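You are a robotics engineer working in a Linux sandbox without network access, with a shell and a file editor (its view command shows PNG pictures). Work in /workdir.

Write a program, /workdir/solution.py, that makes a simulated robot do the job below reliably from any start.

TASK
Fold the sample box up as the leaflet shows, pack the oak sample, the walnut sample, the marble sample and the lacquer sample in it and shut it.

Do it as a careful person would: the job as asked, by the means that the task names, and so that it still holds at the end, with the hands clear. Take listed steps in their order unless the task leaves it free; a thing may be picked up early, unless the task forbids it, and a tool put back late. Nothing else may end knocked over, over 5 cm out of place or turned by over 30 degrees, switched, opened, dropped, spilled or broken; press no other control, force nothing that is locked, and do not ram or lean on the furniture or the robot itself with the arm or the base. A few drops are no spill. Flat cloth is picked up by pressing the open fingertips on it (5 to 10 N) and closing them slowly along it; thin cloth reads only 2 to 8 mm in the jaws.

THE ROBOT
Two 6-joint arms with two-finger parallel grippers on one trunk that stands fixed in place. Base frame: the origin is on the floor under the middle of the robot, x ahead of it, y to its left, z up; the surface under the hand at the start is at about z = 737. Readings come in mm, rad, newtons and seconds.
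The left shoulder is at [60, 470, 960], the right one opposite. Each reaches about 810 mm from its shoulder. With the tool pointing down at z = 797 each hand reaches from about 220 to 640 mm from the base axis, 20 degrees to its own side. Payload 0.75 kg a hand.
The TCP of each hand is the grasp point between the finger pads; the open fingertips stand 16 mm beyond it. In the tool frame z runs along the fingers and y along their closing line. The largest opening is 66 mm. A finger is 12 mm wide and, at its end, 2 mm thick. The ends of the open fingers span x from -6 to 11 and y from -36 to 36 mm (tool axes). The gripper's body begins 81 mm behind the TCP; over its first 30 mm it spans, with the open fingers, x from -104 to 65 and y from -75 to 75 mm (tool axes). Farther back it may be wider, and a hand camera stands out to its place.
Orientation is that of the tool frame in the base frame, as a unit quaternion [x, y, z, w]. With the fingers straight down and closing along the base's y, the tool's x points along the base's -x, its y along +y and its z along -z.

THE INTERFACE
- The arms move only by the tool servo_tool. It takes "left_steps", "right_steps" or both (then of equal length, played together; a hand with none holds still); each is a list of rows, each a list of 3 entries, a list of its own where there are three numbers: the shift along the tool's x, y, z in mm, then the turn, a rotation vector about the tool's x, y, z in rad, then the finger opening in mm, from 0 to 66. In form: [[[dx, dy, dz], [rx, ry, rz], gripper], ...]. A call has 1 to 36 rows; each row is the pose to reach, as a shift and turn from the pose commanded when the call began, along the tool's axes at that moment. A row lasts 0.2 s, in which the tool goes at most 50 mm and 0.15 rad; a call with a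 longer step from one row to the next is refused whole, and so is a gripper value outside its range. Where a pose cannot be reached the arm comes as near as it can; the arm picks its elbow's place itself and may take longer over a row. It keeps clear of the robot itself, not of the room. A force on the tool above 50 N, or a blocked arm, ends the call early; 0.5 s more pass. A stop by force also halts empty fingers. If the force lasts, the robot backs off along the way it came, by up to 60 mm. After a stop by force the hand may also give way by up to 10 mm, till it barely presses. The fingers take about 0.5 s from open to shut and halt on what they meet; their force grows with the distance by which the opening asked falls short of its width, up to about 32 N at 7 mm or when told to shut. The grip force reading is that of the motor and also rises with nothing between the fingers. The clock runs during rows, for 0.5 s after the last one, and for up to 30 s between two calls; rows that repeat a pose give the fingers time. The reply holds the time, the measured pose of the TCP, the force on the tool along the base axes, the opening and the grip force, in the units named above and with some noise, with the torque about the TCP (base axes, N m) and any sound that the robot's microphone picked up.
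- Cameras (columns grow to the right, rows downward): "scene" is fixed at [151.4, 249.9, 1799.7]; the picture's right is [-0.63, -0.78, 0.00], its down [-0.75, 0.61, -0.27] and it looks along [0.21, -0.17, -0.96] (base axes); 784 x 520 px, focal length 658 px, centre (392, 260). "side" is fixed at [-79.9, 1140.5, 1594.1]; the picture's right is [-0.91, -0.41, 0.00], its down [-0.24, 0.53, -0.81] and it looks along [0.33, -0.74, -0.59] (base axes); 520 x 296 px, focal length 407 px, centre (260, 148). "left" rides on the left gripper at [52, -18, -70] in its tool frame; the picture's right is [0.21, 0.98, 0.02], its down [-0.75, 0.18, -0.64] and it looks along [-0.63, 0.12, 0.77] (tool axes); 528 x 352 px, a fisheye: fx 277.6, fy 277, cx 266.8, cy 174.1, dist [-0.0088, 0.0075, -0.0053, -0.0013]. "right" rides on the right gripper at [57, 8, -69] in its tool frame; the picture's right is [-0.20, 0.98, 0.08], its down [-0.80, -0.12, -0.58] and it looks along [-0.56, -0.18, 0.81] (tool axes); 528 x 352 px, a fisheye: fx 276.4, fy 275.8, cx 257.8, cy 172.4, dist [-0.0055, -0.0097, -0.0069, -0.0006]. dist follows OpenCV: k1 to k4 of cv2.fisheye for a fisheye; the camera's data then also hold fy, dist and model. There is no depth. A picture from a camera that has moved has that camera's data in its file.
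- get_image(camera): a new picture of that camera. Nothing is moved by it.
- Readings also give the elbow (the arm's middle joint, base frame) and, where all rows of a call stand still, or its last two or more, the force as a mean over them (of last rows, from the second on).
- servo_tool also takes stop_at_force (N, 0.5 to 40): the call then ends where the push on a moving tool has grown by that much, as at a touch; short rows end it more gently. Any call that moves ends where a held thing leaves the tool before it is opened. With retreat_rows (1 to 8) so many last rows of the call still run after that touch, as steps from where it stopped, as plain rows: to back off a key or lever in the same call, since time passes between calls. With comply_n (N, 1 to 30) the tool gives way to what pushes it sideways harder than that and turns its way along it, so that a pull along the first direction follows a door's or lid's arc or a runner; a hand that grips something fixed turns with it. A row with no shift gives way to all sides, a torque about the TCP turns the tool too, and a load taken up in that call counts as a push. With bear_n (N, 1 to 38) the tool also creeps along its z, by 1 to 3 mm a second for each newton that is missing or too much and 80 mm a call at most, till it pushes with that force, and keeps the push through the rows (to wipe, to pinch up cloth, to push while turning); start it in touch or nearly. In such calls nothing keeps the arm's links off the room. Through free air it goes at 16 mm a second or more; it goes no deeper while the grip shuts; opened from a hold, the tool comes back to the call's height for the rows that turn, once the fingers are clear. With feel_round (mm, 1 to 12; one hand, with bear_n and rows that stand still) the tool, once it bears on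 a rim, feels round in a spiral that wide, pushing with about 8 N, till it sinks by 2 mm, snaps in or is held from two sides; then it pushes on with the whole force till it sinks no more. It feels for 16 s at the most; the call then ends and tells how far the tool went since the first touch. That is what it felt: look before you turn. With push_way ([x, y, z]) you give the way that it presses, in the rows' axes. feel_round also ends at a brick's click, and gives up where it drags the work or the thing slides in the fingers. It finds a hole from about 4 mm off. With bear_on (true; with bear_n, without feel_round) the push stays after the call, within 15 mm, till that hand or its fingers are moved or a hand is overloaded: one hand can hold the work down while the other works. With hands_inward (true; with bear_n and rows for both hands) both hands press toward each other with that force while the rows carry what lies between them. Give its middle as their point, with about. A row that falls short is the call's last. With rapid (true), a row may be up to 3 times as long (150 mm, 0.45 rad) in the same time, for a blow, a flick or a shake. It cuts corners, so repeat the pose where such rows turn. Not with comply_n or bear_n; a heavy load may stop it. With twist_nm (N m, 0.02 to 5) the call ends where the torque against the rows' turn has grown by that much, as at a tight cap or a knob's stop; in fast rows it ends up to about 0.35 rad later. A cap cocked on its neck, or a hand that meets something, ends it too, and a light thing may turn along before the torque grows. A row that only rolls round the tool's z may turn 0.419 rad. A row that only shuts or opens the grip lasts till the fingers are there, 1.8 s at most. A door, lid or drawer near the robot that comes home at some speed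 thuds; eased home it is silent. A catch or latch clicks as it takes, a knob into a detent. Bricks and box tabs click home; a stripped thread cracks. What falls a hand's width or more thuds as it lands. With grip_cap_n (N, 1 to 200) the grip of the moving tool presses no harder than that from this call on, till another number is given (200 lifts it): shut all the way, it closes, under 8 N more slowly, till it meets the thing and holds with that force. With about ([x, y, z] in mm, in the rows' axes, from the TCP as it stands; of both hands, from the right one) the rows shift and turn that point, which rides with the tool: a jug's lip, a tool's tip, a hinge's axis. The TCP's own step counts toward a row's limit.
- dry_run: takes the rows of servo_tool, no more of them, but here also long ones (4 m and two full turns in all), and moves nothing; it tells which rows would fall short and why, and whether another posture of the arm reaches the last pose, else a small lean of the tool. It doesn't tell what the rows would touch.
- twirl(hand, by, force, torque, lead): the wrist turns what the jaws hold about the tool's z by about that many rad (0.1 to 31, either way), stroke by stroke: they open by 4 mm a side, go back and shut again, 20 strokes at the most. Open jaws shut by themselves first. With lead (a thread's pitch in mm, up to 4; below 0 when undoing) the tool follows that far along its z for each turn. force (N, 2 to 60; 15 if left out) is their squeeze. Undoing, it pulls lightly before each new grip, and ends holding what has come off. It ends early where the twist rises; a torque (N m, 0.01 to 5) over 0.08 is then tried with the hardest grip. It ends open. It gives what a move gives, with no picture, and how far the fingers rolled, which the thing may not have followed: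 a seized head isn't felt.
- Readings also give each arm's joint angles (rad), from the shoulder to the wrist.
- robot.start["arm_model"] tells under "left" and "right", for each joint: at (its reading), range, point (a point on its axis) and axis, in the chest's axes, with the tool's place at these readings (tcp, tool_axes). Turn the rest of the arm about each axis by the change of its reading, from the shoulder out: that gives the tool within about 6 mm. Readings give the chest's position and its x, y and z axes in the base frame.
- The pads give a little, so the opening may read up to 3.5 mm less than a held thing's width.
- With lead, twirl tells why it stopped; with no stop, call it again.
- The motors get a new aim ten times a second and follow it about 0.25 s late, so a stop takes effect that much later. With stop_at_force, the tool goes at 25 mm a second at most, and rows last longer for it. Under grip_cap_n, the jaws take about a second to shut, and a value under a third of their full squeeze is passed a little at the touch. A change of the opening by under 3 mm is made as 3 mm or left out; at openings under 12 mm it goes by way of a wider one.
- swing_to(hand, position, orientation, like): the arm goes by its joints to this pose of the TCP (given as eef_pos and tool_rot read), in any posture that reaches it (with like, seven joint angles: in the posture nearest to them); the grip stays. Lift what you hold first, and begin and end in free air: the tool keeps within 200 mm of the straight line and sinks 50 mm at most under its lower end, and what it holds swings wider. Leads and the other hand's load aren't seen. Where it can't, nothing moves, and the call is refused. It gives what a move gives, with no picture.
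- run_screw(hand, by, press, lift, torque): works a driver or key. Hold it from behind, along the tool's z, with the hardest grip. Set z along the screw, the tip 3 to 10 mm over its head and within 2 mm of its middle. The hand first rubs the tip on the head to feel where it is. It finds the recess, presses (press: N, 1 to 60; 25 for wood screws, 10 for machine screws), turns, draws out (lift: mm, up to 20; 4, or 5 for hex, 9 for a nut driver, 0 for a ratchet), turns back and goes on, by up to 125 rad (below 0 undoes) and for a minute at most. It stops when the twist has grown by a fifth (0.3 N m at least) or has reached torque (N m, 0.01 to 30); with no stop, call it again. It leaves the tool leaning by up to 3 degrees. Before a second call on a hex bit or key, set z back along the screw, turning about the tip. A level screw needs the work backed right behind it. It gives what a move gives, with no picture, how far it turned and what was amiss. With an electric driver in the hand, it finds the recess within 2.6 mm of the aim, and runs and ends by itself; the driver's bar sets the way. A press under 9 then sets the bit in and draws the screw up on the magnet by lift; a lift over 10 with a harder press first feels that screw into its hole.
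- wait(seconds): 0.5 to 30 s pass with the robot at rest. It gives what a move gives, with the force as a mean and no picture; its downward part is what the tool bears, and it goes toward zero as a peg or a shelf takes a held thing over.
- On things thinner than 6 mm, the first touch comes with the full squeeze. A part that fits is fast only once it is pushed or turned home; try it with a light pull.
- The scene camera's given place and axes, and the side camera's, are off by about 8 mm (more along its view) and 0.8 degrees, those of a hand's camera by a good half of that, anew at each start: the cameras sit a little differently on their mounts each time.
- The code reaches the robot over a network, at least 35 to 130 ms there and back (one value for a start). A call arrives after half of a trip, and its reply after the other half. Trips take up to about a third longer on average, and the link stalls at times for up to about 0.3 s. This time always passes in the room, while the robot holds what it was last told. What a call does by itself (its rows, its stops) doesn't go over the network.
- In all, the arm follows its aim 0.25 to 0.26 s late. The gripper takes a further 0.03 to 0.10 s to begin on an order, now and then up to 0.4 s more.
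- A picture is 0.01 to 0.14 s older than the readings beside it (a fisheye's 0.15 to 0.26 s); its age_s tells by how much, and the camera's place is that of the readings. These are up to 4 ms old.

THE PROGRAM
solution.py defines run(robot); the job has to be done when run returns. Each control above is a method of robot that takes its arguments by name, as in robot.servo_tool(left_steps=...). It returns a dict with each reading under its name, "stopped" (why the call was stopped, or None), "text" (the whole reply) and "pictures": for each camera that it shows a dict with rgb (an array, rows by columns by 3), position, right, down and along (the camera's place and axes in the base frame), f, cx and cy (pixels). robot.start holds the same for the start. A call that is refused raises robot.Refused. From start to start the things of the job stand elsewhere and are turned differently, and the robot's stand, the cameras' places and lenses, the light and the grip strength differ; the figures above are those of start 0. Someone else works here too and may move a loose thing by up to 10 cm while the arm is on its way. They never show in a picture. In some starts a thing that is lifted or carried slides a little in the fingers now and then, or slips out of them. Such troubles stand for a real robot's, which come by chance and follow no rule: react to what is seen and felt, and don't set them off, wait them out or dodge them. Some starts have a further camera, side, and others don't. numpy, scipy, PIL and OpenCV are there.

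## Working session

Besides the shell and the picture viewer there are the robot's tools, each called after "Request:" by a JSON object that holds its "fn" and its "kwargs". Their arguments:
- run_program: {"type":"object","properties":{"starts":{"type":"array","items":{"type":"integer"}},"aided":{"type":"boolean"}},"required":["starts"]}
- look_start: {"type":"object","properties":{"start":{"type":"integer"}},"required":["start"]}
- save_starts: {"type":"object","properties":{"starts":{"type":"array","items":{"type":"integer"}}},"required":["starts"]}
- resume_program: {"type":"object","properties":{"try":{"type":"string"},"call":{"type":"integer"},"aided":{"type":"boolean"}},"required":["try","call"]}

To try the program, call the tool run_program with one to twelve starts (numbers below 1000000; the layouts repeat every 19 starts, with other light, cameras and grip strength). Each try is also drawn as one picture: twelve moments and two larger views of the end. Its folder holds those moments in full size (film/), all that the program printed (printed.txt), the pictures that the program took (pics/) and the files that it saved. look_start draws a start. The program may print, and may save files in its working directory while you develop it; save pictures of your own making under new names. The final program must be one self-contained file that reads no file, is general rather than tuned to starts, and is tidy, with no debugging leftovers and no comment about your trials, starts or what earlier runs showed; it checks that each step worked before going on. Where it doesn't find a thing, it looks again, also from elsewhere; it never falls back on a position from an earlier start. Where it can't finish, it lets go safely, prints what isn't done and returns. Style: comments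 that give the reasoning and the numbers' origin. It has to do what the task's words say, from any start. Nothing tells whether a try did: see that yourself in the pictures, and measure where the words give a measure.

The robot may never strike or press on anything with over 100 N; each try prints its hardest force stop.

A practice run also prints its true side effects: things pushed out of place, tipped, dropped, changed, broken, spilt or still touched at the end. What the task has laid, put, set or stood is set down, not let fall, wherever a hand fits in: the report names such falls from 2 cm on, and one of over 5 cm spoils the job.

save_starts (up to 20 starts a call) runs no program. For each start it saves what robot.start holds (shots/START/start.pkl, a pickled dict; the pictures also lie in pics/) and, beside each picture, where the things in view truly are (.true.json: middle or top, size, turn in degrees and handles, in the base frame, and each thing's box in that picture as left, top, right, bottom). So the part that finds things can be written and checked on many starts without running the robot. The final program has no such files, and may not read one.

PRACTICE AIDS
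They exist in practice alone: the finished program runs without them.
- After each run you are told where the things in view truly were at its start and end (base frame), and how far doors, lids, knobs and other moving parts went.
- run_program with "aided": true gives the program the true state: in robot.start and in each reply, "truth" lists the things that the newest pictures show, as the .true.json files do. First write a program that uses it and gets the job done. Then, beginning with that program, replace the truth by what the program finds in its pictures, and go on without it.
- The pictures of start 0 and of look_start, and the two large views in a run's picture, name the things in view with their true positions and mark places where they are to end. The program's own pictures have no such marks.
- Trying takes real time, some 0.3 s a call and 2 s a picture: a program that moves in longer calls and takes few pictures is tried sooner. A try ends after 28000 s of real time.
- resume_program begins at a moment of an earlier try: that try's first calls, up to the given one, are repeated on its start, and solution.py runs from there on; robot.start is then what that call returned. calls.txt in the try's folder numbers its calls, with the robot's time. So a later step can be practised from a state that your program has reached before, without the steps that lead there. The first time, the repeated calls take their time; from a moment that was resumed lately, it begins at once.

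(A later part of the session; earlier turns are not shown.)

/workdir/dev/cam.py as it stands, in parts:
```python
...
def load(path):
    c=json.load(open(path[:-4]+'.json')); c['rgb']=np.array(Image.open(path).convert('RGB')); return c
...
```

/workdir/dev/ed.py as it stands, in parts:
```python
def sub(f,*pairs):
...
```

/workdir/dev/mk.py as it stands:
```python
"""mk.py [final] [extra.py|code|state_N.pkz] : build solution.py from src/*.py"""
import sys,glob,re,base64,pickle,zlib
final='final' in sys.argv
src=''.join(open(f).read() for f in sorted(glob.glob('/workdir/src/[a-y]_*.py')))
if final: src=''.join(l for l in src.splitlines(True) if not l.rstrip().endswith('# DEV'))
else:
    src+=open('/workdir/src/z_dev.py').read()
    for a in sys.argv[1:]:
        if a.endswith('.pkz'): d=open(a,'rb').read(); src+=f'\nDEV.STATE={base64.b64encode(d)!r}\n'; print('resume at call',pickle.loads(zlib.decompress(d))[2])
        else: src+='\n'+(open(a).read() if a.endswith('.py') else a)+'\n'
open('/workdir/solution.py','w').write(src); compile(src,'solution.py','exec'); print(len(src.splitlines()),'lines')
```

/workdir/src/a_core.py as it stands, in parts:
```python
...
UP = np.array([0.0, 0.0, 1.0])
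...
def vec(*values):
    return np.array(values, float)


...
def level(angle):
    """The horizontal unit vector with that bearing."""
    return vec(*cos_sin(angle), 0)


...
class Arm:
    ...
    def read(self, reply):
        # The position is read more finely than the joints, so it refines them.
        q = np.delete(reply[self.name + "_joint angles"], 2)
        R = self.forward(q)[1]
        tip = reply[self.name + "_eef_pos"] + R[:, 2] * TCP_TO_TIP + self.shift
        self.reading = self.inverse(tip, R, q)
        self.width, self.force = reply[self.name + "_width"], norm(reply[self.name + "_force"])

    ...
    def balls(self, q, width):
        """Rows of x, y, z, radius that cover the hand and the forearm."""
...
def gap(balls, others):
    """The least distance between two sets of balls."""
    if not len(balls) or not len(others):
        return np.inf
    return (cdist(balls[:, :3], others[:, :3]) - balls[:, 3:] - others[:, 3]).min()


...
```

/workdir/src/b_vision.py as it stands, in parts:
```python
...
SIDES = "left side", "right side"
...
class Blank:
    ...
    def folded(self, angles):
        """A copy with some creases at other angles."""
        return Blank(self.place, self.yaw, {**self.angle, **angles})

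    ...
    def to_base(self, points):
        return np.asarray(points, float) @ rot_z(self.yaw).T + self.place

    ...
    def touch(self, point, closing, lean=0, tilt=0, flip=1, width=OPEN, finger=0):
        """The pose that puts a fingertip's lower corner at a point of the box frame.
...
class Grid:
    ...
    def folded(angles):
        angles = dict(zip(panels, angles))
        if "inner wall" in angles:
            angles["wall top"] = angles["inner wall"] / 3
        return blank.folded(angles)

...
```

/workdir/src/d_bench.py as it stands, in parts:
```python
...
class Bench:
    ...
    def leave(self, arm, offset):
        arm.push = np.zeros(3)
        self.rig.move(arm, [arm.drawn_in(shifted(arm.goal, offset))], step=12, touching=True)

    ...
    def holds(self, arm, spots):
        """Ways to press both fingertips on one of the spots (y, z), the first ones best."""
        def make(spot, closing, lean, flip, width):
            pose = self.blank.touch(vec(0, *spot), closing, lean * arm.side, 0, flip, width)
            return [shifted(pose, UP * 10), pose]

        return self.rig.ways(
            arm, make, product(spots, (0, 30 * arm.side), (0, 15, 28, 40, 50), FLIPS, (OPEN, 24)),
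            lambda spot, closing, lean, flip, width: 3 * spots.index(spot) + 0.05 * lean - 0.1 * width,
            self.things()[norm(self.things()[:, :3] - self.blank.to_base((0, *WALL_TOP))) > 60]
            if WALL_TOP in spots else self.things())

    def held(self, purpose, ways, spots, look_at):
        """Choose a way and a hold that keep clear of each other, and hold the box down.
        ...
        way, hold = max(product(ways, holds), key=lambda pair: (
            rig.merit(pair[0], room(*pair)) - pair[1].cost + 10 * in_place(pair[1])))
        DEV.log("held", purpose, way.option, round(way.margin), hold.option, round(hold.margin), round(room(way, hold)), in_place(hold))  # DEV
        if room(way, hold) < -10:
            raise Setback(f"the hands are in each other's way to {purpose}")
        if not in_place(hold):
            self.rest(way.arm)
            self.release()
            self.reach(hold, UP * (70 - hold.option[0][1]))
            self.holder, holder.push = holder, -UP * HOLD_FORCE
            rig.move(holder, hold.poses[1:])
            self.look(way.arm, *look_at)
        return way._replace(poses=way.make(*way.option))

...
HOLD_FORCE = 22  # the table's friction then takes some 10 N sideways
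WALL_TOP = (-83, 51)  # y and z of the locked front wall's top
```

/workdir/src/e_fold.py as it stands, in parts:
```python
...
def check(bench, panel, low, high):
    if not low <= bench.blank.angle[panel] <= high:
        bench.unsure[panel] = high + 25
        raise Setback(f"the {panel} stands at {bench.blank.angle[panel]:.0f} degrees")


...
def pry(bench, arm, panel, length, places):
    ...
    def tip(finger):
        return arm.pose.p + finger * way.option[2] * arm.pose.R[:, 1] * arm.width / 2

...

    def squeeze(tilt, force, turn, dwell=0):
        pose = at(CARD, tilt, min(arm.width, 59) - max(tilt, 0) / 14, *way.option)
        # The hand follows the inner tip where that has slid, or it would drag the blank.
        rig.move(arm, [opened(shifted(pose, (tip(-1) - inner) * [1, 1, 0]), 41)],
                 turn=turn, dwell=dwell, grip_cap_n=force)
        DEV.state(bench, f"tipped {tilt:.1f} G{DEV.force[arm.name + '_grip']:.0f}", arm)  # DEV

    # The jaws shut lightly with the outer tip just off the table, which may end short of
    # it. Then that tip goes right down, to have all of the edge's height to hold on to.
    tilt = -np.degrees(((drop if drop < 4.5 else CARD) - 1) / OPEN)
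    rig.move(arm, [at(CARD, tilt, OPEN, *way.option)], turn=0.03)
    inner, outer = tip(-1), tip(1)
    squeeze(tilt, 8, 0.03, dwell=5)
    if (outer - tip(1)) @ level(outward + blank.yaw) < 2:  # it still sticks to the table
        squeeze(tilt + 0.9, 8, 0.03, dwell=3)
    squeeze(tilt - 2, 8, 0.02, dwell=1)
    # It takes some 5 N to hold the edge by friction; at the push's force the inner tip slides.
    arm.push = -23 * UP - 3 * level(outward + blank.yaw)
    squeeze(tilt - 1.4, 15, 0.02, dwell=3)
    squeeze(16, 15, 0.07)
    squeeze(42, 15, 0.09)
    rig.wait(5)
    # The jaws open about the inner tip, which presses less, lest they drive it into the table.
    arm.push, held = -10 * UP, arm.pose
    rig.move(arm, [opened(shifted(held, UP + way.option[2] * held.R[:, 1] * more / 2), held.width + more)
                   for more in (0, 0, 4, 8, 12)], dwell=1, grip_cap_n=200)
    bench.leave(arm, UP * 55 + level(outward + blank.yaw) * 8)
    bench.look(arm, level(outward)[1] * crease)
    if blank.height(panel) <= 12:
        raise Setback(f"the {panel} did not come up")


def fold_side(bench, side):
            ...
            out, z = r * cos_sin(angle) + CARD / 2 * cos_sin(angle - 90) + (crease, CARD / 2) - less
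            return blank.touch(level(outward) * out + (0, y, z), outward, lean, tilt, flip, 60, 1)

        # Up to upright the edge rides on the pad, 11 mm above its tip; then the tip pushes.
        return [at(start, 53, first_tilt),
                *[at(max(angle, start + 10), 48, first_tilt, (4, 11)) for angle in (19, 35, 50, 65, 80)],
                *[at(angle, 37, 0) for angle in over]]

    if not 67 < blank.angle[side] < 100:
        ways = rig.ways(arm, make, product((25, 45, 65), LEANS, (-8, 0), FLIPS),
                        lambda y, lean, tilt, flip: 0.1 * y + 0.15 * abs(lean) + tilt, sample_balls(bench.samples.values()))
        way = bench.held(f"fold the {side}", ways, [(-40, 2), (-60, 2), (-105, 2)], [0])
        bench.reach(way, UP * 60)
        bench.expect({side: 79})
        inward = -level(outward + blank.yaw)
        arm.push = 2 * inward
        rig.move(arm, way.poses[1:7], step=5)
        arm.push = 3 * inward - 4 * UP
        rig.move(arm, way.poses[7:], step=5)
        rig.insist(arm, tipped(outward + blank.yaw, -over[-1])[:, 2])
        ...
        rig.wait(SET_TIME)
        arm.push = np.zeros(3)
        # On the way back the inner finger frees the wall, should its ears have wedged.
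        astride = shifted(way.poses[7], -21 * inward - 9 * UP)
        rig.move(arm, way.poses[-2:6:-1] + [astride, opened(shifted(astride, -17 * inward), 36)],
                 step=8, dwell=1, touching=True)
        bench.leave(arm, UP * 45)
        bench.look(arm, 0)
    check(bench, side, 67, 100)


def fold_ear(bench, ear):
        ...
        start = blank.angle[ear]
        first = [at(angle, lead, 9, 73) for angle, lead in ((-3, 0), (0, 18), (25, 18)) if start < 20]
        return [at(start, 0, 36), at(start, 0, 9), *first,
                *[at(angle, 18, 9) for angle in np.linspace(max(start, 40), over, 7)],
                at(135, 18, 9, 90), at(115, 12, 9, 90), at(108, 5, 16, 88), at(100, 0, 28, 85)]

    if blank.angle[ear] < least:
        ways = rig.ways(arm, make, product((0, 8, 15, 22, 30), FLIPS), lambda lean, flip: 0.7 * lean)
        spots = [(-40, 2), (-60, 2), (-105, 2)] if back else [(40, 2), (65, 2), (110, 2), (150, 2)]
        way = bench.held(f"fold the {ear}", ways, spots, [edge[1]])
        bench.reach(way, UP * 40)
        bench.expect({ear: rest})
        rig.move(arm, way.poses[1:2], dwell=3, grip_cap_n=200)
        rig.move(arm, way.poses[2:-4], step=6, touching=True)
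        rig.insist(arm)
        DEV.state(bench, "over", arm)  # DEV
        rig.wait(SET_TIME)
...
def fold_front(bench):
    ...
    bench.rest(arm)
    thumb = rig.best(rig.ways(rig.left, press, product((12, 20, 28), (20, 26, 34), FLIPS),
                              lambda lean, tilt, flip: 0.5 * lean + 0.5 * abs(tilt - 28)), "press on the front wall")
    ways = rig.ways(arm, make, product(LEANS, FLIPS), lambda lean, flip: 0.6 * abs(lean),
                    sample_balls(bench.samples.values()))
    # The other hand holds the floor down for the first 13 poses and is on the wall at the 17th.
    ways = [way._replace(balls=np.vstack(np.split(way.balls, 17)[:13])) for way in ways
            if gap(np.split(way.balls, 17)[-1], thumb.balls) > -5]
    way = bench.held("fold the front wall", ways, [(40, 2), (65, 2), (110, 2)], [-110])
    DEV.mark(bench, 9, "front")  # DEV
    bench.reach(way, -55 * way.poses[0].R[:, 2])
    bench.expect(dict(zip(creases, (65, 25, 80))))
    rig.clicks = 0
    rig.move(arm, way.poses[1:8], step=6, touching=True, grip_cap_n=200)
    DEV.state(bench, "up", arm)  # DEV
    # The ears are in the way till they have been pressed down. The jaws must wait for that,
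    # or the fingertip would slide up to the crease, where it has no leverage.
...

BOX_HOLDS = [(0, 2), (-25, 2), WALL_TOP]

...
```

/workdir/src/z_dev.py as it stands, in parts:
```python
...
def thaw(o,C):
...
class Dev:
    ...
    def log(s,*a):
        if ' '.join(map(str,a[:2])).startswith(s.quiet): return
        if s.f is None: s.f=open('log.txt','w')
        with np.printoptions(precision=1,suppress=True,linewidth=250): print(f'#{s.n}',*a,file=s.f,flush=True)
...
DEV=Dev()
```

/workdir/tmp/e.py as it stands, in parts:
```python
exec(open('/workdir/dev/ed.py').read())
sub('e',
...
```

```bash
cd /workdir && cat > tmp/h1.py <<'E'
exec(open('/workdir/dev/load.py').read())
for r in ('094_start4','094_start7','094_start6'):
    b=thaw(pickle.loads(zlib.decompress(open(f'runs/{r}/state_2.pkz','rb').read()))[0],{})
    print(r,b.blank.place,b.blank.yaw)
    for h in b.holds(b.rig.right,[(-40,2),(-60,2),(-105,2)]):
        if h.option[0][0]==-40 and h.option[4]==66: print(h.option,round(h.margin),[[round(gap(h.balls,b.blank.folded({s:a}).balls())) for a in (90,100,113,125,138)] for s in SIDES])
E
python3 tmp/h1.py; grep -h "held fold the left side\|held fold the right side" runs/09[45]*/log.txt | cut -c1-150
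```

```text
094_start4 [405.88  70.33 732.06] 0.4422623807170633
((-40, 2), 0, 15, 1, 66.0) 25 [[26, 20, 9, 2, -2], [26, 20, 9, 2, -2]]
((-40, 2), 0, 15, -1, 66.0) 25 [[26, 20, 9, 2, -2], [26, 20, 9, 2, -2]]
((-40, 2), 0, 28, 1, 66.0) 45 [[24, 17, 9, 1, -3], [24, 17, 9, 1, -3]]
((-40, 2), 0, 28, -1, 66.0) 45 [[24, 17, 9, 1, -3], [24, 17, 9, 1, -3]]
((-40, 2), 0, 40, 1, 66.0) 35 [[21, 14, 6, 1, -5], [21, 14, 6, 1, -5]]
((-40, 2), 0, 40, -1, 66.0) 28 [[21, 14, 6, 1, -5], [21, 14, 6, 1, -5]]
((-40, 2), 0, 50, 1, 66.0) 9 [[18, 12, 3, -2, -7], [18, 12, 3, -2, -7]]
((-40, 2), 0, 50, -1, 66.0) 10 [[18, 12, 3, -2, -7], [18, 12, 3, -2, -7]]
((-40, 2), -30, 15, -1, 66.0) 33 [[25, 19, 12, 4, 1], [37, 28, 18, 10, 5]]
((-40, 2), -30, 28, 1, 66.0) 11 [[16, 10, 4, -1, -5], [42, 34, 23, 14, 8]]
((-40, 2), -30, 28, -1, 66.0) 48 [[16, 10, 4, -1, -5], [42, 34, 23, 14, 8]]
((-40, 2), -30, 50, 1, 66.0) 9 [[-3, -9, -15, -13, -15], [49, 41, 31, 23, 15]]
((-40, 2), -30, 50, -1, 66.0) 10 [[-2, -9, -15, -13, -18], [49, 41, 31, 23, 15]]
094_start7 [410.43  68.28 732.18] 1.2159936133240377
((-40, 2), 0, 15, 1, 66.0) 21 [[26, 20, 9, 2, -2], [26, 20, 9, 2, -2]]
((-40, 2), 0, 15, -1, 66.0) 21 [[26, 20, 9, 2, -2], [26, 20, 9, 2, -2]]
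((-40, 2), 0, 28, 1, 66.0) 42 [[24, 17, 9, 1, -3], [24, 17, 9, 1, -3]]
((-40, 2), 0, 28, -1, 66.0) 42 [[24, 17, 9, 1, -3], [24, 17, 9, 1, -3]]
((-40, 2), 0, 40, 1, 66.0) 35 [[21, 14, 6, 1, -5], [21, 14, 6, 1, -5]]
((-40, 2), 0, 40, -1, 66.0) 28 [[21, 14, 6, 1, -5], [21, 14, 6, 1, -5]]
((-40, 2), 0, 50, 1, 66.0) 9 [[18, 12, 3, -2, -7], [18, 12, 3, -2, -7]]
((-40, 2), 0, 50, -1, 66.0) 10 [[18, 12, 3, -2, -7], [18, 12, 3, -2, -7]]
((-40, 2), -30, 15, 1, 66.0) 1 [[25, 19, 12, 4, 1], [37, 28, 18, 10, 5]]
((-40, 2), -30, 15, -1, 66.0) 30 [[25, 19, 12, 4, 1], [37, 28, 18, 10, 5]]
((-40, 2), -30, 28, 1, 66.0) 19 [[16, 10, 4, -1, -5], [42, 34, 23, 14, 8]]
((-40, 2), -30, 28, -1, 66.0) 48 [[16, 10, 4, -1, -5], [42, 34, 23, 14, 8]]
((-40, 2), -30, 50, 1, 66.0) 9 [[-3, -9, -15, -13, -15], [49, 41, 31, 23, 15]]
((-40, 2), -30, 50, -1, 66.0) 10 [[-2, -9, -15, -13, -18], [49, 41, 31, 23, 15]]
094_start6 [412.64  72.56 737.6 ] 2.161916826948618
((-40, 2), 0, 15, 1, 66.0) 18 [[26, 20, 9, 2, -2], [26, 20, 9, 2, -2]]
((-40, 2), 0, 15, -1, 66.0) 18 [[26, 20, 9, 2, -2], [26, 20, 9, 2, -2]]
((-40, 2), 0, 28, 1, 66.0) 41 [[24, 17, 9, 1, -3], [24, 17, 9, 1, -3]]
((-40, 2), 0, 28, -1, 66.0) 41 [[24, 17, 9, 1, -3], [24, 17, 9, 1, -3]]
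((-40, 2), 0, 40, 1, 66.0) 35 [[21, 14, 6, 1, -5], [21, 14, 6, 1, -5]]
((-40, 2), 0, 40, -1, 66.0) 28 [[21, 14, 6, 1, -5], [21, 14, 6, 1, -5]]
((-40, 2), 0, 50, 1, 66.0) 9 [[18, 12, 3, -2, -7], [18, 12, 3, -2, -7]]
((-40, 2), 0, 50, -1, 66.0) 10 [[18, 12, 3, -2, -7], [18, 12, 3, -2, -7]]
((-40, 2), -30, 15, 1, 66.0) 5 [[25, 19, 12, 4, 1], [37, 28, 18, 10, 5]]
((-40, 2), -30, 15, -1, 66.0) 28 [[25, 19, 12, 4, 1], [37, 28, 18, 10, 5]]
((-40, 2), -30, 28, 1, 66.0) 25 [[16, 10, 4, -1, -5], [42, 34, 23, 14, 8]]
((-40, 2), -30, 28, -1, 66.0) 48 [[16, 10, 4, -1, -5], [42, 34, 23, 14, 8]]
((-40, 2), -30, 40, 1, 66.0) 2 [[2, -1, -6, -6, -11], [46, 38, 28, 19, 11]]
((-40, 2), -30, 40, -1, 66.0) 2 [[6, -1, -6, -11, -13], [46, 38, 28, 19, 11]]
((-40, 2), -30, 50, 1, 66.0) 9 [[-3, -9, -15, -13, -15], [49, 41, 31, 23, 15]]
((-40, 2), -30, 50, -1, 66.0) 10 [[-2, -9, -15, -13, -18], [49, 41, 31, 23, 15]]
#185 held fold the left side (25, -20, -8, -1) 24 ((-40, 2), -30, 28, 1, 66.0) 22 24 False
#248 held fold the right side (25, 20, -8, 1) 31 ((-40, 2), 0, 40, 1, 66.0) 35 31 False
#254 held fold the left side (25, -20, -8, -1) 34 ((-40, 2), 0, 40, 1, 66.0) 35 31 False
#319 held fold the right side (25, 20, -8, 1) 33 ((-40, 2), 0, 40, 1, 66.0) 33 31 False
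#210 held fold the left side (25, -20, -8, -1) 25 ((-40, 2), -30, 28, 1, 66.0) 23 24 False
#255 held fold the right side (25, 30, -8, 1) 25 ((-40, 2), 0, 28, 1, 66.0) 44 25 False
#207 held fold the left side (25, -20, 0, -1) 27 ((-40, 2), 0, 40, 1, 66.0) 35 27 False
#183 held fold the left side (25, -20, -8, -1) 24 ((-40, 2), 0, 40, 1, 66.0) 35 24 False
#307 held fold the right side (25, 20, -8, 1) 30 ((-40, 2), 0, 40, 1, 66.0) 32 30 False
#269 held fold the right side (25, 20, -8, 1) 24 ((-40, 2), 0, 40, 1, 66.0) 32 24 False
```

```bash
cd /workdir && cat dev/pry.sh; cat dev/pry2.py; cat src/z_dev.py
```

```text
#!/bin/bash
for d in "$@"; do echo -n $d; grep -E "plan lift|drop|tipped [-0-9]" $d/log.txt | sed -E 's/ push [^ ]+//; s/ err [^ ]+//; s/^#[0-9]+ +//; s/tipped //; s/ lag//; s/plan lift the (.)[a-z]* [a-z]* [a-z]* (\(.*\)).*/@\1\2/; s/\.0 / /' | tr '\n' '|' | sed -E 's/@/\n/g; s/ +/ /g'; echo; done
exec(open('/workdir/dev/load.py').read())
for d in sys.argv[2:]:
    i=int(sys.argv[1]); st,_,n,T=pickle.loads(zlib.decompress(open(f'{d}/state_{i}.pkz','rb').read())); b=thaw(st,{})
    J={int(l.split()[0]):np.array(l.split(),float) for l in open(d+'/joints.txt')}; step=0; print(d,end='')
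    for l in open(d+'/log.txt'):
        w=l.split()
        if w[1]=='=====': step=int(w[2])
        if step==i and w[1] in('drop','tipped'):
            j=J[int(w[0][1:])]; a=b.rig.left if j[1]>0 else b.rig.right; p,R=a.forward(j[10:16]); wd=float(re.search(r' w([\d.]+)',l)[1])
            t=[b.blank.to_box(p+k*R[:,1]*wd/2) for k in(1,-1)]; c=0 if i<9 else 1; t.sort(key=lambda x:abs(x[c]))
            sh,el,wr,_,ax=a.chain(j[10:16]); Jv=np.cross(ax,p-vec(sh,sh,el,wr,wr,wr))/1000; tau=(j[16:22]-j[10:16]-j[37:43])*STIFFNESS
            F=np.linalg.solve(np.hstack([Jv,ax]),tau)
            if w[1]=='drop': print('\n ',end='')
            print(f"{abs(t[0][c]):.0f}/{t[0][2]:.1f} {abs(t[1][c]):.0f}/{t[1][2]:.1f} Fz{-F[2]:.0f}"+('X' if ' G0' in l else ''),end=' | ')
    print()
import pickle, time, zlib, base64, traceback
def freeze(o,top=False):
    if isinstance(o,Arm) and not top: return ('@arm',o.name)
    if isinstance(o,Rig): return ('@rig',[freeze(a.__dict__) for a in o.arms],{k:v for k,v in o.__dict__.items() if k not in('robot','arms','left','right')})
    if isinstance(o,View): return ('@obj','View',freeze({k:v for k,v in o.__dict__.items() if k in 'arm rgb focal centre fisheye p R robot_balls reading width on_tool'.split()}))
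    if isinstance(o,(Bench,Blank,Table)): return ('@obj',type(o).__name__,freeze({k:v for k,v in o.__dict__.items() if k!='sightings'}))
    if isinstance(o,Way): return None
    if hasattr(o,'_fields'): return ('@nt',type(o).__name__,[freeze(x) for x in o])
    if isinstance(o,dict): return {k:freeze(v) for k,v in o.items()}
    if isinstance(o,(list,tuple)): return type(o)(freeze(x) for x in o)
    if isinstance(o,np.ndarray): return o.astype(np.float16) if o.size>20000 and o.dtype==float else o.copy()
    return o
def thaw(o,C):
    if isinstance(o,tuple) and o and isinstance(o[0],str) and o[0][:1]=='@':
        if o[0]=='@arm': return getattr(C['rig'],o[1])
        if o[0]=='@nt': return globals()[o[1]](*thaw(o[2],C))
        if o[0]=='@rig':
            r=C['rig']=Rig.__new__(Rig); r.__dict__.update(o[2]); r.robot=C.get('robot'); r.arms=[Arm.__new__(Arm) for _ in o[1]]; r.left,r.right=r.arms
            for a,d in zip(r.arms,o[1]): a.__dict__.update(thaw(d,C))
            return r
        k=globals()[o[1]]; x=k.__new__(k); x.__dict__.update(thaw(o[2],C))
        if k is Bench: x.sightings=[]; x.__dict__.setdefault('touches',[]); x.unsure=x.unsure if isinstance(x.unsure,dict) else {n:x.blank.angle[n]+25 for n in x.unsure}
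        return x
    if isinstance(o,dict): return {k:thaw(v,C) for k,v in o.items()}
    if isinstance(o,(list,tuple)): return type(o)(thaw(x,C) for x in o)
    if isinstance(o,np.ndarray) and o.dtype==np.float16: return o.astype(float)
    return o
def abbr(n): return dict(flap='FL',lid='L').get(n) or ''.join(w[0] for w in n.split()).upper()
class Dev:
    n=0; truth={}; f=None; t=0; STATE=None; first=0; last=99; cheat=False; k=0; match=None; quiet=('plan look','plan rest','plan take','plan fold','plan raise','plan swing')
    def log(s,*a):
        if ' '.join(map(str,a[:2])).startswith(s.quiet): return
        if s.f is None: s.f=open('log.txt','w')
        with np.printoptions(precision=1,suppress=True,linewidth=250): print(f'#{s.n}',*a,file=s.f,flush=True)
    def reply(s,control,r):
        s.n+=1; s.t=r.get('t',s.t); s.take(r); s.force={k:r.get(k+'_force',s.force.get(k)) for k in('left','right','left_grip','right_grip')}
        for l in r['text'].split('\n'):
            if l and not l.startswith(('t:','left_','right_','chest','left joints','right joints','taken','stops so far')): s.log('!!',control,l[:160])
    def take(s,r):
        s.fresh={t['name'].replace('sample box ','').replace('lid ',''):dict(t,n=s.n) for t in r.get('truth',[])}; s.truth=dict(s.truth,**s.fresh)
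    def save(s,name,obj): open(name+'.pkz','wb').write(zlib.compress(pickle.dumps(obj),1))
    def slow(s,b,arm,poses,cams=(),**k):
        for i,p in enumerate(poses):
            b.rig.move(arm,[p],**k); s.state(b,f'{i} F{np.round(s.force[arm.name]).astype(int)}',arm)
            for c in cams: b.rig.call('get_image',camera=c)
    jf=None
    def moved(s,a,free):
        if s.jf is None: s.jf=open('joints.txt','w')
        print(s.n,a.side,int(free),int(a.command_known),*np.r_[a.goal_q,a.q,a.command+a.offset,a.heading,a.trim,a.push,a.lead(a.q,0)].round(5),file=s.jf,flush=True)
    def mark(s,b,i,name): s.save(name,(freeze(b),i,s.n,s.truth))
    force={}
    def begin(s,b):
        s.take(b.rig.robot.start)
        if s.STATE:
            st,s.first,s.n,s.truth=pickle.loads(zlib.decompress(base64.b64decode(s.STATE))); b=thaw(st,dict(robot=b.rig.robot))
        return b
    def step(s,b,i,what):
        if not s.first<=i<=s.last+1: return True
        s.save(f'state_{i}',(freeze(b),i,s.n,s.truth)); s.log('=====',i,what,f't={s.t:.0f}'); return i>s.last
    setbacks=0; patience=4
    def give_up(s,e):
        s.setbacks+='sample' not in str(e); return s.setbacks>=s.patience
    def off(s,k):
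        t=s.truth.get('sample box')
        if not t: return ''
        d=-k.to_box(vec(*t['centre'][:2],t['foot_top_z'][0]))
        return f"err {d[0]:.0f},{d[1]:.0f},{d[2]:.0f},{wrap(k.yaw-t['yaw']):.0f}".replace('-0','0')+(f" tilt{t['tilt']}" if t['tilt'] else '')
    said={}; pull=0; tips=False
    def angles(s,k=None):
        out=[]
        for n in PANELS:
            t=s.fresh.get(n,{}).get('now')
            if t is None: continue
            bad=k and abs(k.angle[n]-t)>3.5
            if abs(t-s.said.get(n,0))>1.9 or bad: s.said[n]=t; out.append(f"{abbr(n)}={t:.0f}"+(f"(est {k.angle[n]:.0f})" if bad else ''))
        return ' '.join(out)
    def state(s,b,tag,a):
        B=rot_z(b.blank.yaw); f=lambda v:','.join(str(round(x)) for x in v)
        s.log(' ',tag,f'lag {f((a.pose.p-a.goal.p)@B)} push {f(a.push@B)} w{a.width:.1f} F{a.force:.0f}',s.off(b.blank),s.angles(),*([b.blank.to_box(a.pose.p+k*a.pose.R[:,1]*a.width/2) for k in(1,-1)] if s.tips else []))
    def sample(s,name,x,old):
        t=s.truth.get(name+' sample'); s.log('  sample',name,x.p[:2],'moved',round(norm(x.p-old)),round(float(x.score),2),*(['err',x.p[:2]-t['centre'][:2],round(wrap(2*(x.yaw-t['yaw']))/2)] if t else []))
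    def before(s,b,views):
        s.fresh={k:t for k,t in s.truth.items() if t['n']>s.n-2*len(views)}
        s.save(f'look_{s.n:04d}',(freeze(b),freeze(views),s.truth,list(s.fresh)))
        if s.cheat:
            for n in PANELS:
                if 'now' in s.fresh.get(n,{}): b.blank.angle[n]=float(s.fresh[n]['now'])*(abs(s.fresh[n]['now'])>1)
            if 0<b.blank.angle['wall top']+b.blank.angle['inner wall']<50: b.blank.angle['inner wall']+=b.blank.angle['wall top']; b.blank.angle['wall top']=0
            b.unsure={}
    def after(s,k,share):
        est=' '.join(f"{abbr(n)}={k.angle[n]:.0f}" for n in PANELS if abs(k.angle[n]-s.said.get(n,0))>1.9)
        s.log('  look',f'{share:.2f}',k.place[:2].round(),round(k.yaw),s.off(k),s.angles(k) if s.truth else est)
        if not s.truth: s.said.update(k.angle)
DEV=Dev()
```

```bash
cd /workdir && python3 dev/pry2.py 3 runs/095_start8 runs/094_start6 | cut -c1-200 | head -70
```

```text
runs/095_start8
 79/3.1 145/3.6 Fz8 | 79/2.9 140/0.4 Fz8 | 89/3.0 140/-0.1 Fz30 | 92/2.8 140/-0.3 Fz36 | 93/3.0 131/13.6 Fz13X | 93/3.7 122/29.2 Fz42X | 
 76/2.9 142/3.6 Fz11 | 76/2.9 136/0.8 Fz12 | 84/2.9 136/-0.2 Fz34 | 87/2.8 136/-0.3 Fz36 | 89/3.4 132/15.4 Fz13 | 89/4.2 122/33.9 Fz47 | 
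runs/094_start6
 43/3.2 109/3.5 Fz10 | 43/3.1 102/1.3 Fz12 | 49/3.3 103/0.4 Fz32 | 46/3.2 96/0.8 Fz11 | 41/3.7 88/16.6 Fz13 | 42/5.5 75/34.4 Fz15 | 
```

```bash
cd /workdir && python3 dev/pry2.py 2 runs/094_start{4,6,7,8,9} | cut -c1-200; python3 dev/pry2.py 3 runs/094_start{4,7,8,9} | cut -c1-200;  dev/pry.sh runs/094_start{4,8} | cut -c1-420
```

```text
runs/094_start4
 82/2.6 147/3.8 Fz34 | 84/2.2 137/0.2 Fz34 | 87/2.4 137/-0.7 Fz10 | 84/2.4 132/-0.1 Fz33 | 81/2.9 127/15.5 Fz33 | 79/3.9 113/33.7 Fz42 | 
runs/094_start6
 82/2.8 147/4.1 Fz32 | 83/2.8 137/1.5 Fz32 | 84/2.7 137/-0.0 Fz7 | 84/2.9 134/0.6 Fz32 | 81/3.0 129/16.7 Fz30 | 80/4.0 110/30.4 Fz26X | 
 68/2.8 133/3.6 Fz34 | 69/2.9 126/1.3 Fz33 | 71/2.8 126/-0.3 Fz9 | 71/2.5 123/0.3 Fz33 | 68/3.2 117/16.6 Fz32 | 68/4.6 101/33.6 Fz35 | 
runs/094_start7
 82/2.4 148/3.6 Fz39 | 83/2.4 138/1.0 Fz39 | 83/2.6 138/-0.0 Fz13 | 83/2.4 138/-0.1 Fz39 | 82/2.8 134/17.6 Fz39 | 81/4.0 119/37.2 Fz48 | 
runs/094_start8
 82/3.1 147/4.3 Fz35 | 82/3.1 138/1.5 Fz33 | 88/3.2 138/0.5 Fz10 | 89/3.1 138/1.1 Fz37 | 89/3.5 135/17.3 Fz37 | 88/4.6 122/36.0 Fz40 | 
runs/094_start9
 83/3.2 148/4.4 Fz39 | 84/3.1 139/1.8 Fz38 | 84/2.9 138/0.4 Fz13 | 85/2.8 138/0.5 Fz39 | 84/3.4 135/18.0 Fz39 | 83/4.4 120/37.9 Fz43 | 
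runs/094_start4
 54/3.5 119/4.2 Fz11 | 54/3.4 114/1.3 Fz9 | 62/3.4 114/0.6 Fz29 | 56/3.3 106/0.7 Fz10 | 53/3.7 100/16.6 Fz13 | 54/4.4 85/31.5 Fz16X | 
runs/094_start7
 80/4.1 145/4.6 Fz8 | 80/4.2 138/2.4 Fz11 | 86/4.3 138/1.4 Fz32 | 85/4.5 131/2.0 Fz9 | 81/4.3 125/16.2 Fz10 | 80/5.6 114/35.4 Fz16 | 
runs/094_start8
 80/2.9 145/3.9 Fz10 | 80/3.1 140/1.2 Fz9 | 85/2.8 140/-0.3 Fz31 | 85/3.1 137/0.7 Fz7 | 84/3.2 124/14.2 Fz7X | 84/4.2 113/30.6 Fz39X | 
 72/2.8 138/3.5 Fz10 | 72/3.1 133/1.0 Fz9 | 73/2.9 133/-0.3 Fz37 | 75/2.9 132/0.1 Fz9 | 75/2.9 116/13.8 Fz11X | 75/4.1 106/30.5 Fz39X | 
 70/2.8 135/3.3 Fz12 | 69/2.9 130/0.8 Fz12 | 78/2.6 130/-0.5 Fz32 | 77/3.1 127/1.0 Fz9 | 77/3.3 118/14.9 Fz8X | 75/3.9 106/31.7 Fz40X | 
 71/3.0 137/3.5 Fz9 | 71/2.9 132/0.8 Fz10 | 78/2.9 132/-0.2 Fz33 | 78/3.0 128/0.5 Fz8 | 77/3.2 123/15.9 Fz8 | 77/3.7 108/31.3 Fz36X | 
runs/094_start9
 77/4.1 143/4.7 Fz13 | 77/4.2 140/2.5 Fz13 | 83/4.2 140/1.1 Fz34 | 84/4.2 136/1.6 Fz9 | 82/4.3 122/15.3 Fz13X | 80/5.0 110/32.1 Fz31X | 
 68/2.8 134/3.1 Fz11 | 68/2.8 129/0.7 Fz12 | 73/3.0 129/-0.1 Fz35 | 73/3.0 126/0.5 Fz12 | 72/3.1 111/13.7 Fz13X | 72/3.5 100/29.4 Fz42X | 
 67/2.8 133/3.6 Fz10 | 67/2.7 128/0.7 Fz9 | 73/2.7 128/-0.4 Fz30 | 73/2.8 123/0.7 Fz9 | 71/3.3 114/15.5 Fz9 | 69/4.6 102/33.9 Fz17 | 
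runs/094_start4
l(0, 0, -1)|drop 3.4 -1,3,0 w65.5 F24 |-2.1 G7 0,4,-1 w53 F19 |-3.9 G4 -5,3,0 w50.5 F12 |-3.3 G11 -2,2,0 w47.8 F24 |16 G12 -1,1,0 w47.0 F25 LS=20|42 G12 1,-1,1 w45.5 F30 LS=45|
r(60, 0, 1)|drop 2.9 -1,1,0 w65.8 F18 |-1.6 G9 -1,1,0 w59.5 F16 |-3.4 G7 4,1,1 w51.5 F20 |-2.8 G10 0,3,0 w49.5 F12 |16 G11 -1,4,0 w48.8 F18 RS=20|42 G0 -2,3,-1 w41.0 F11 RS=13|
i(0, 0, -1)|drop 2.8 -3,-3,-1 w65.2 F27 |-1.6 G9 -3,-2,-1 w53.5 F23 |-3.4 G6 -3,-5,0 w52.5 F12 |-2.8 G11 -2,-4,-1 w51.5 F28 |16 G12 0,-1,0 w51.0 F26 WT=10 IW=10|42 G11 1,1,0 w49.0 F28 IW=37|
runs/094_start8
l(-30, 0, -1)|drop 2.7 -1,4,0 w65.5 F26 |-1.5 G8 0,3,0 w56.4 F25 |-3.3 G7 -5,3,0 w50.2 F8 |-2.7 G13 -8,3,0 w49.1 F32 |16 G12 -8,3,1 w48.5 F30 LS=20|42 G12 -8,2,2 w46.6 F33 LS=47|
r(60, 0, 1)|drop 3 -1,1,0 w65.8 F20 |-1.8 G6 0,1,0 w60.2 F19 |-3.6 G5 2,1,0 w55.4 F20 |-3 G12 3,2,0 w52.5 F15 |16 G0 -1,3,-1 w41.0 F18 |42 G0 4,3,2 w39.6 F22 |
r(60, 0, 1)|drop 2.9 -2,2,0 w65.6 F19 |-1.7 G8 -1,2,0 w60.9 F18 |-3.5 G5 0,2,0 w59.8 F25 |-2.9 G12 1,2,0 w57.3 F23 |16 G0 -5,3,-2 w42.0 F16 |42 G0 2,3,1 w40.1 F23 |
r(60, 0, 1)|drop 3.1 -2,2,-1 w65.6 F16 |-1.8 G9 -1,2,0 w60.2 F13 |-3.6 G5 4,2,0 w52.4 F23 |-3 G11 5,3,0 w49.3 F19 |16 G0 3,3,-1 w42.8 F19 |42 G0 4,3,1 w41.7 F23 |
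r(60, 0, 1)|drop 3.2 -2,2,-1 w66 F16 |-1.9 G6 -1,2,-1 w60.9 F18 |-3.7 G6 3,2,0 w53.9 F22 |-3.1 G11 3,3,0 w50.8 F17 |16 G10 3,4,-1 w47.6 F21 RS=19|42 G0 3,4,-1 w41.5 F21 RS=2|
```

```bash
cd /workdir && cat dev/ed.py; python3 - <<'E'
exec(open('/workdir/dev/ed.py').read())
sub('d', 'the spots (y, z), the first ones best', 'some spots of the box frame, the first ones best',
 'self.blank.touch(vec(0, *spot), closing', 'self.blank.touch(vec(*spot), closing',
 'self.blank.to_base((0, *WALL_TOP))', 'self.blank.to_base(WALL_TOP)',
 'hold.option[0][1]', 'hold.option[0][2]',
 "WALL_TOP = (-83, 51)  # y and z of the locked front wall's top", "WALL_TOP = (0, -83, 51)  # the middle of the locked front wall's top\n\n\ndef on_card(*ys, x=0):\n    return [(x, y, 2) for y in ys]")
sub('e', '''        way = bench.held(f"fold the {side}", ways, [(-40, 2), (-60, 2), (-105, 2)], [0])''',
'''        # The wall comes far over the floor, so the holding fingers stand off the middle.
        ways = [way._replace(balls=np.vstack([way.balls, blank.folded({side: 125}).balls()])) for way in ways]
        way = bench.held(f"fold the {side}", ways, on_card(-40, -60, -105, x=-14 * level(outward)[0]), [0])''',
 '[(-40, 2), (-60, 2), (-105, 2)] if back else [(40, 2), (65, 2), (110, 2), (150, 2)]', 'on_card(-40, -60, -105) if back else on_card(40, 65, 110, 150)',
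 '[(40, 2), (65, 2), (110, 2)]', 'on_card(40, 65, 110)',
 'BOX_HOLDS = [(0, 2), (-25, 2), WALL_TOP]', 'BOX_HOLDS = [*on_card(0, -25), WALL_TOP]',
 'if not 67 < blank.angle[side] < 100', 'if not 71 < blank.angle[side] < 100', 'check(bench, side, 67, 100)', 'check(bench, side, 71, 100)',
 '''    squeeze(16, 15, 0.07)
''', '''    for t in DEV.__dict__.get('tilts', ()): squeeze(t, 15, 0.07); DEV.log(DEV.truth['sample box']['centre'], DEV.truth[panel]['now'], DEV.force[arm.name])  # DEV
    squeeze(16, 15, 0.07)
''')
E
python3 dev/mk.py runs/094_start8/state_3.pkz "DEV.patience=1;DEV.last=3;DEV.tips=True;DEV.tilts=(-1,1,3,5,7,9,11,13)"
```

```text
def sub(f,*pairs):
    import glob
    p=glob.glob(f'/workdir/src/{f}_*.py')[0] if len(f)==1 else f; s=open(p).read()
    for a,b in zip(pairs[::2],pairs[1::2]):
        if isinstance(a,tuple):
            i=s.index(a[0]); j=s.index(a[1],i+1) if a[1] else len(s); s=s[:i]+b+s[j:]
        else:
            assert s.count(a)==1,(s.count(a),a); s=s.replace(a,b)
    open(p,'w').write(s)
resume at call 228
2421 lines
```

Request:
{"fn": "resume_program", "kwargs": {"try": "094_start8", "call": 228, "aided": true}}

```text
start 8: the program ran to its end; ended at 581 s after 52 calls; force stops 0; side effects: none; picture: runs/096_start8/film.png
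truly, at the start (base frame, mm): sample box middle [374.0, 224.0, 732.0], turned 8.0 degrees; oak sample middle [386.0, -147.0, 739.0], turned 111.0 degrees; sample box inside top [374.0, 226.0, 733.0], turned 8.0 degrees; walnut sample middle [297.0, -45.0, 739.0], turned -160.0 degrees; marble sample middle [510.0, -135.0, 739.0], turned -128.0 degrees; lacquer sample middle [313.0, -211.0, 739.0], turned 168.0 degrees; sample box left front ear middle [275.0, 97.0, 732.0], turned to -0.0 degrees (shut 90.0, open 0.0); sample box front wall middle [389.0, 114.0, 732.0], turned to -0.0 degrees (shut 90.0, open 0.0); sample box wall top middle [393.0, 87.0, 732.0], turned to -0.0 degrees (shut 90.0, open 0.0); sample box left side middle [259.0, 208.0, 732.0], turned to 0.0 degrees (shut 90.0, open 0.0); sample box inner wall middle [397.0, 61.0, 732.0], turned to 0.0 degrees (shut 90.0, open 0.0); sample box right front ear middle [504.0, 129.0, 732.0], turned to -0.0 degrees (shut 90.0, open 0.0); sample box right side middle [489.0, 240.0, 732.0], turned to 0.0 degrees (shut 90.0, open 0.0); sample box left back ear middle [245.0, 317.0, 732.0], turned to 0.0 degrees (shut 90.0, open 0.0); sample box back wall middle [359.0, 334.0, 732.0], turned to -0.0 degrees (shut 90.0, open 0.0); sample box right back ear middle [473.0, 349.0, 732.0], turned to 0.0 degrees (shut 90.0, open 0.0)
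truly, at the end (base frame, mm): sample box middle [410.0, 57.0, 732.0], turned 10.0 degrees; oak sample middle [515.0, -270.0, 739.0], turned 115.0 degrees; sample box inside top [410.0, 59.0, 733.0], turned 10.0 degrees; walnut sample middle [484.0, -359.0, 739.0], turned -76.0 degrees; marble sample middle [597.0, -318.0, 739.0], turned -74.0 degrees; lacquer sample middle [265.0, -271.0, 739.0], turned 134.0 degrees; sample box lid flap middle [354.0, 370.0, 732.0], turned to -0.0 degrees (shut 90.0, open 0.0); sample box left lid wing middle [267.0, 255.0, 732.0], turned to 0.0 degrees (shut 90.0, open 0.0); sample box lid middle [372.0, 270.0, 732.0], turned to 0.0 degrees (shut 90.0, open 0.0); sample box left back ear middle [296.0, 149.0, 755.0], turned to 0.0 degrees (shut 90.0, open 0.0); sample box right lid wing middle [475.0, 292.0, 732.0], turned to 0.0 degrees (shut 90.0, open 0.0); sample box back wall middle [390.0, 166.0, 732.0], turned to 0.0 degrees (shut 90.0, open 0.0); sample box right back ear middle [484.0, 183.0, 755.0], turned to -1.0 degrees (shut 90.0, open 0.0); sample box left front ear middle [335.0, -70.0, 755.0], turned to 0.2 degrees (shut 90.0, open 0.0); sample box inner wall middle [439.0, -105.0, 732.0], turned to 0.1 degrees (shut 90.0, open 0.0); sample box left side middle [315.0, 40.0, 755.0], turned to 78.4 degrees (shut 90.0, open 0.0)
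truly, parts that move: sample box left front ear turns from 90 (shut) to 0 (open) degrees: -0 at the start, -0 to 0.2 on the way, 0.2 at the end; sample box front wall turns from 90 (shut) to 0 (open) degrees: -0 at the start, -0 to -0 on the way, 0 at the end; sample box wall top turns from 90 (shut) to 0 (open) degrees: -0 at the start, -0 to -0 on the way, -0 at the end; sample box left side turns from 90 (shut) to 0 (open) degrees: 0 at the start, 0 to 78.5 on the way, 78.4 at the end; sample box inner wall turns from 90 (shut) to 0 (open) degrees: 0 at the start, 0 to 0.1 on the way, 0.1 at the end; sample box right front ear turns from 90 (shut) to 0 (open) degrees: -0 at the start, -4.1 to -0 on the way, -1 at the end; sample box right side turns from 90 (shut) to 0 (open) degrees: 0 at the start, 0 to 136.5 on the way, 81.1 at the end; sample box left back ear turns from 90 (shut) to 0 (open) degrees: 0 at the start, 0 to 0 on the way, 0 at the end
```

```bash
cd /workdir && cut -c1-190 runs/096_start8/log.txt
```

```text
#228 ===== 3 fold the right side t=0
#230 plan lift the right side left (60, 0, 1) 13 13
#234   drop 3.0 lag -1,2,-1 push 0,0,-21 w66.0 F18 err -2,1,-1,-1 LS=78 [145.2  61.9   3.2] [79.2 61.7  2.7]
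#236   tipped -1.8 G6 lag 0,2,0 push 0,0,-21 w60.5 F16 err -2,1,-1,-1  [139.9  61.6   0.7] [79.5 61.9  2.9]
#237   tipped -3.8 G8 lag 3,2,0 push 0,0,-21 w52.4 F20 err -2,1,-1,-1  [139.7  61.5  -0.2] [87.4 61.7  3. ]
#238   tipped -3.2 G14 lag 0,2,0 push -3,0,-23 w49.5 F21 err -2,1,-1,-1  [139.7  61.6  -0.3] [90.3 61.7  2.8]
#239   tipped -1.0 G14 lag -1,2,0 push -3,0,-23 w49.5 F19 err -2,1,-1,-1 RS=2 [139.8  61.5   1.5] [90.3 61.8  2.8]
#239 [413.0, 57.0, 732.0] 2.1 [13.5, -6.8, 11.3]
#240   tipped 1.0 G14 lag -1,2,0 push -3,0,-23 w49.3 F20 err -2,1,-1,-1 RS=4 [139.5  61.8   3. ] [90.2 61.9  3. ]
#240 [413.0, 57.0, 732.0] 4.1 [15.8, -7.6, 9.9]
#241   tipped 3.0 G14 lag -1,1,0 push -3,0,-23 w49.3 F21 err -2,1,-1,-1 RS=6 [139.5  61.5   5. ] [90.2 61.7  3. ]
#241 [413.0, 57.0, 732.0] 6.4 [16.3, -8.2, 10.0]
#242   tipped 5.0 G14 lag -1,2,0 push -3,0,-23 w49.1 F21 err -2,2,-1,-1 RS=8 [139.3  61.6   6.6] [90.4 61.7  2.8]
#242 [413.0, 56.0, 732.0] 8.4 [16.5, -8.6, 9.0]
#243   tipped 7.0 G13 lag -1,2,0 push -3,0,-23 w49.1 F20 err -2,2,-1,-1 RS=10 [139.1  61.7   8.5] [90.3 61.8  2.9]
#243 [413.0, 56.0, 732.0] 10.5 [15.5, -7.4, 10.7]
#244   tipped 9.0 G13 lag -1,2,0 push -3,0,-23 w49.0 F19 err -2,2,-1,-1 RS=13 [138.9  61.8  10.2] [90.4 61.9  3. ]
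#244 [413.0, 56.0, 732.0] 12.7 [14.2, -7.8, 9.2]
#245   tipped 11.0 G14 lag 0,2,0 push -3,0,-23 w45.2 F20 err -1,2,-1,-1  [137.1  62.1  11.4] [92.7 62.1  3. ]
#245 [412.0, 56.0, 732.0] 13.2 [16.0, -7.6, 8.7]
#246   tipped 13.0 G14 lag -1,2,0 push -3,0,-23 w45.2 F20 err -1,2,-1,-1 RS=15 [136.8  62.2  12.9] [92.7 62.2  3.2]
#246 [412.0, 56.0, 732.0] 15.0 [14.8, -8.5, 10.3]
#247   tipped 16.0 G15 lag -1,2,0 push -3,0,-23 w45.2 F19 err -1,2,-1,-1 RS=18 [136.1  62.2  15.2] [92.6 62.2  3.2]
#248   tipped 42.0 G13 lag 0,2,2 push -3,0,-23 w44.7 F24 err -1,2,-1,-1 RS=43 [126.2  62.5  33.8] [92.7 62.2  4.3]
#255   look 0.97 [408.  57.] 10 err -2,1,-1,0 RS=21
#255 held fold the right side (25, 20, -8, 1) 22 ((np.float64(-14.0), -40, 2), 0, 28, 1, 66.0) 22 22 False
#263   look 0.98 [408.  58.] 9 err -1,1,-1,-1 
#270   over lag 1,2,1 push -5,0,-7 w60.7 F13 err -1,1,-1,-1 RS=136 [66.8 20.9 30.3] [ 6.1 21.1 29.8]
#277   look 0.98 [408.  60.] 10 err -2,3,-1,0 RS=81
#277 ===== 4 fold the right back ear t=569
```

```bash
cd /workdir && python3 - <<'E'
exec(open('/workdir/dev/ed.py').read())
sub('e', 'def squeeze(tilt, force, turn, dwell=0):', 'def squeeze(tilt, force, turn, dwell=0, width=41):',
 "(tip(-1) - inner) * [1, 1, 0]), 41)]", "(tip(-1) - inner) * [1, 1, 0]), width)]",
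 ('    squeeze(tilt - 2, 8, 0.02, dwell=1)', '    for t in DEV'),
'''    squeeze(tilt - 2, 8, 0.02, 1, arm.width - 1)
    # It takes some 5 N to hold the edge by friction, and the inner tip slides at 0.7 of the push.
    # An arm that draws in as it tips loses 7 N of that push to the friction in its joints.
    away = level(outward + blank.yaw)
    arm.push = -(23 + 7 * ((inner - arm.shoulder) @ away > 0)) * UP - 3 * away
    squeeze(tilt - 1.4, 8, 0.02, 1, arm.width - 1)
    squeeze(tilt - 1, 15, 0.02, dwell=3)
''',
 "bench.leave(arm, UP * 55 + level(outward + blank.yaw) * 8)", "bench.leave(arm, UP * 55 + away * 8)")
E
python3 dev/mk.py runs/094_start8/state_3.pkz "DEV.patience=1;DEV.last=3;DEV.tips=True;DEV.tilts=(1,5,9,13)"
```

```text
resume at call 228
2424 lines
```

Request:
{"fn": "resume_program", "kwargs": {"try": "094_start8", "call": 228, "aided": true}}

```text
start 8: the program ran to its end; ended at 505 s after 25 calls; force stops 0; side effects: none; picture: runs/097_start8/film.png
truly, at the start (base frame, mm): sample box middle [374.0, 224.0, 732.0], turned 8.0 degrees; oak sample middle [386.0, -147.0, 739.0], turned 111.0 degrees; sample box inside top [374.0, 226.0, 733.0], turned 8.0 degrees; walnut sample middle [297.0, -45.0, 739.0], turned -160.0 degrees; marble sample middle [510.0, -135.0, 739.0], turned -128.0 degrees; lacquer sample middle [313.0, -211.0, 739.0], turned 168.0 degrees; sample box left front ear middle [275.0, 97.0, 732.0], turned to -0.0 degrees (shut 90.0, open 0.0); sample box front wall middle [389.0, 114.0, 732.0], turned to -0.0 degrees (shut 90.0, open 0.0); sample box wall top middle [393.0, 87.0, 732.0], turned to -0.0 degrees (shut 90.0, open 0.0); sample box left side middle [259.0, 208.0, 732.0],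 turned to 0.0 degrees (shut 90.0, open 0.0); sample box inner wall middle [397.0, 61.0, 732.0], turned to 0.0 degrees (shut 90.0, open 0.0); sample box right front ear middle [504.0, 129.0, 732.0], turned to -0.0 degrees (shut 90.0, open 0.0); sample box right side middle [489.0, 240.0, 732.0], turned to 0.0 degrees (shut 90.0, open 0.0); sample box left back ear middle [245.0, 317.0, 732.0], turned to 0.0 degrees (shut 90.0, open 0.0); sample box back wall middle [359.0, 334.0, 732.0], turned to -0.0 degrees (shut 90.0, open 0.0); sample box right back ear middle [473.0, 349.0, 732.0], turned to 0.0 degrees (shut 90.0, open 0.0)
truly, at the end (base frame, mm): sample box middle [411.0, 56.0, 732.0], turned 10.0 degrees; oak sample middle [515.0, -270.0, 739.0], turned 115.0 degrees; sample box inside top [410.0, 58.0, 733.0], turned 10.0 degrees; walnut sample middle [484.0, -359.0, 739.0], turned -76.0 degrees; marble sample middle [597.0, -318.0, 739.0], turned -74.0 degrees; lacquer sample middle [265.0, -271.0, 739.0], turned 134.0 degrees; sample box lid flap middle [355.0, 369.0, 732.0], turned to -0.0 degrees (shut 90.0, open 0.0); sample box left lid wing middle [268.0, 254.0, 732.0], turned to 0.0 degrees (shut 90.0, open 0.0); sample box lid middle [373.0, 269.0, 732.0], turned to -0.0 degrees (shut 90.0, open 0.0); sample box left back ear middle [296.0, 148.0, 755.0], turned to 0.0 degrees (shut 90.0, open 0.0); sample box right lid wing middle [476.0, 291.0, 732.0], turned to 0.0 degrees (shut 90.0, open 0.0); sample box back wall middle [391.0, 165.0, 732.0], turned to 0.0 degrees (shut 90.0, open 0.0); sample box right back ear middle [505.0, 185.0, 734.0], turned to 0.0 degrees (shut 90.0, open 0.0); sample box left front ear middle [336.0, -71.0, 755.0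], turned to 0.2 degrees (shut 90.0, open 0.0); sample box inner wall middle [440.0, -106.0, 732.0], turned to 0.1 degrees (shut 90.0, open 0.0); sample box left side middle [316.0, 39.0, 755.0], turned to 78.4 degrees (shut 90.0, open 0.0)
truly, parts that move: sample box left front ear turns from 90 (shut) to 0 (open) degrees: -0 at the start, -0 to 0.2 on the way, 0.2 at the end; sample box front wall turns from 90 (shut) to 0 (open) degrees: -0 at the start, -0 to -0 on the way, 0 at the end; sample box wall top turns from 90 (shut) to 0 (open) degrees: -0 at the start, -0 to -0 on the way, -0 at the end; sample box left side turns from 90 (shut) to 0 (open) degrees: 0 at the start, 0 to 78.5 on the way, 78.4 at the end; sample box inner wall turns from 90 (shut) to 0 (open) degrees: 0 at the start, 0 to 0.1 on the way, 0.1 at the end; sample box right front ear turns from 90 (shut) to 0 (open) degrees: -0 at the start, -0 to -0 on the way, 0 at the end; sample box right side turns from 90 (shut) to 0 (open) degrees: 0 at the start, 0 to 18.3 on the way, 4.6 at the end; sample box left back ear turns from 90 (shut) to 0 (open) degrees: 0 at the start, 0 to 0 on the way, 0 at the end
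Could not fold the right side: the right side did not come up.
```

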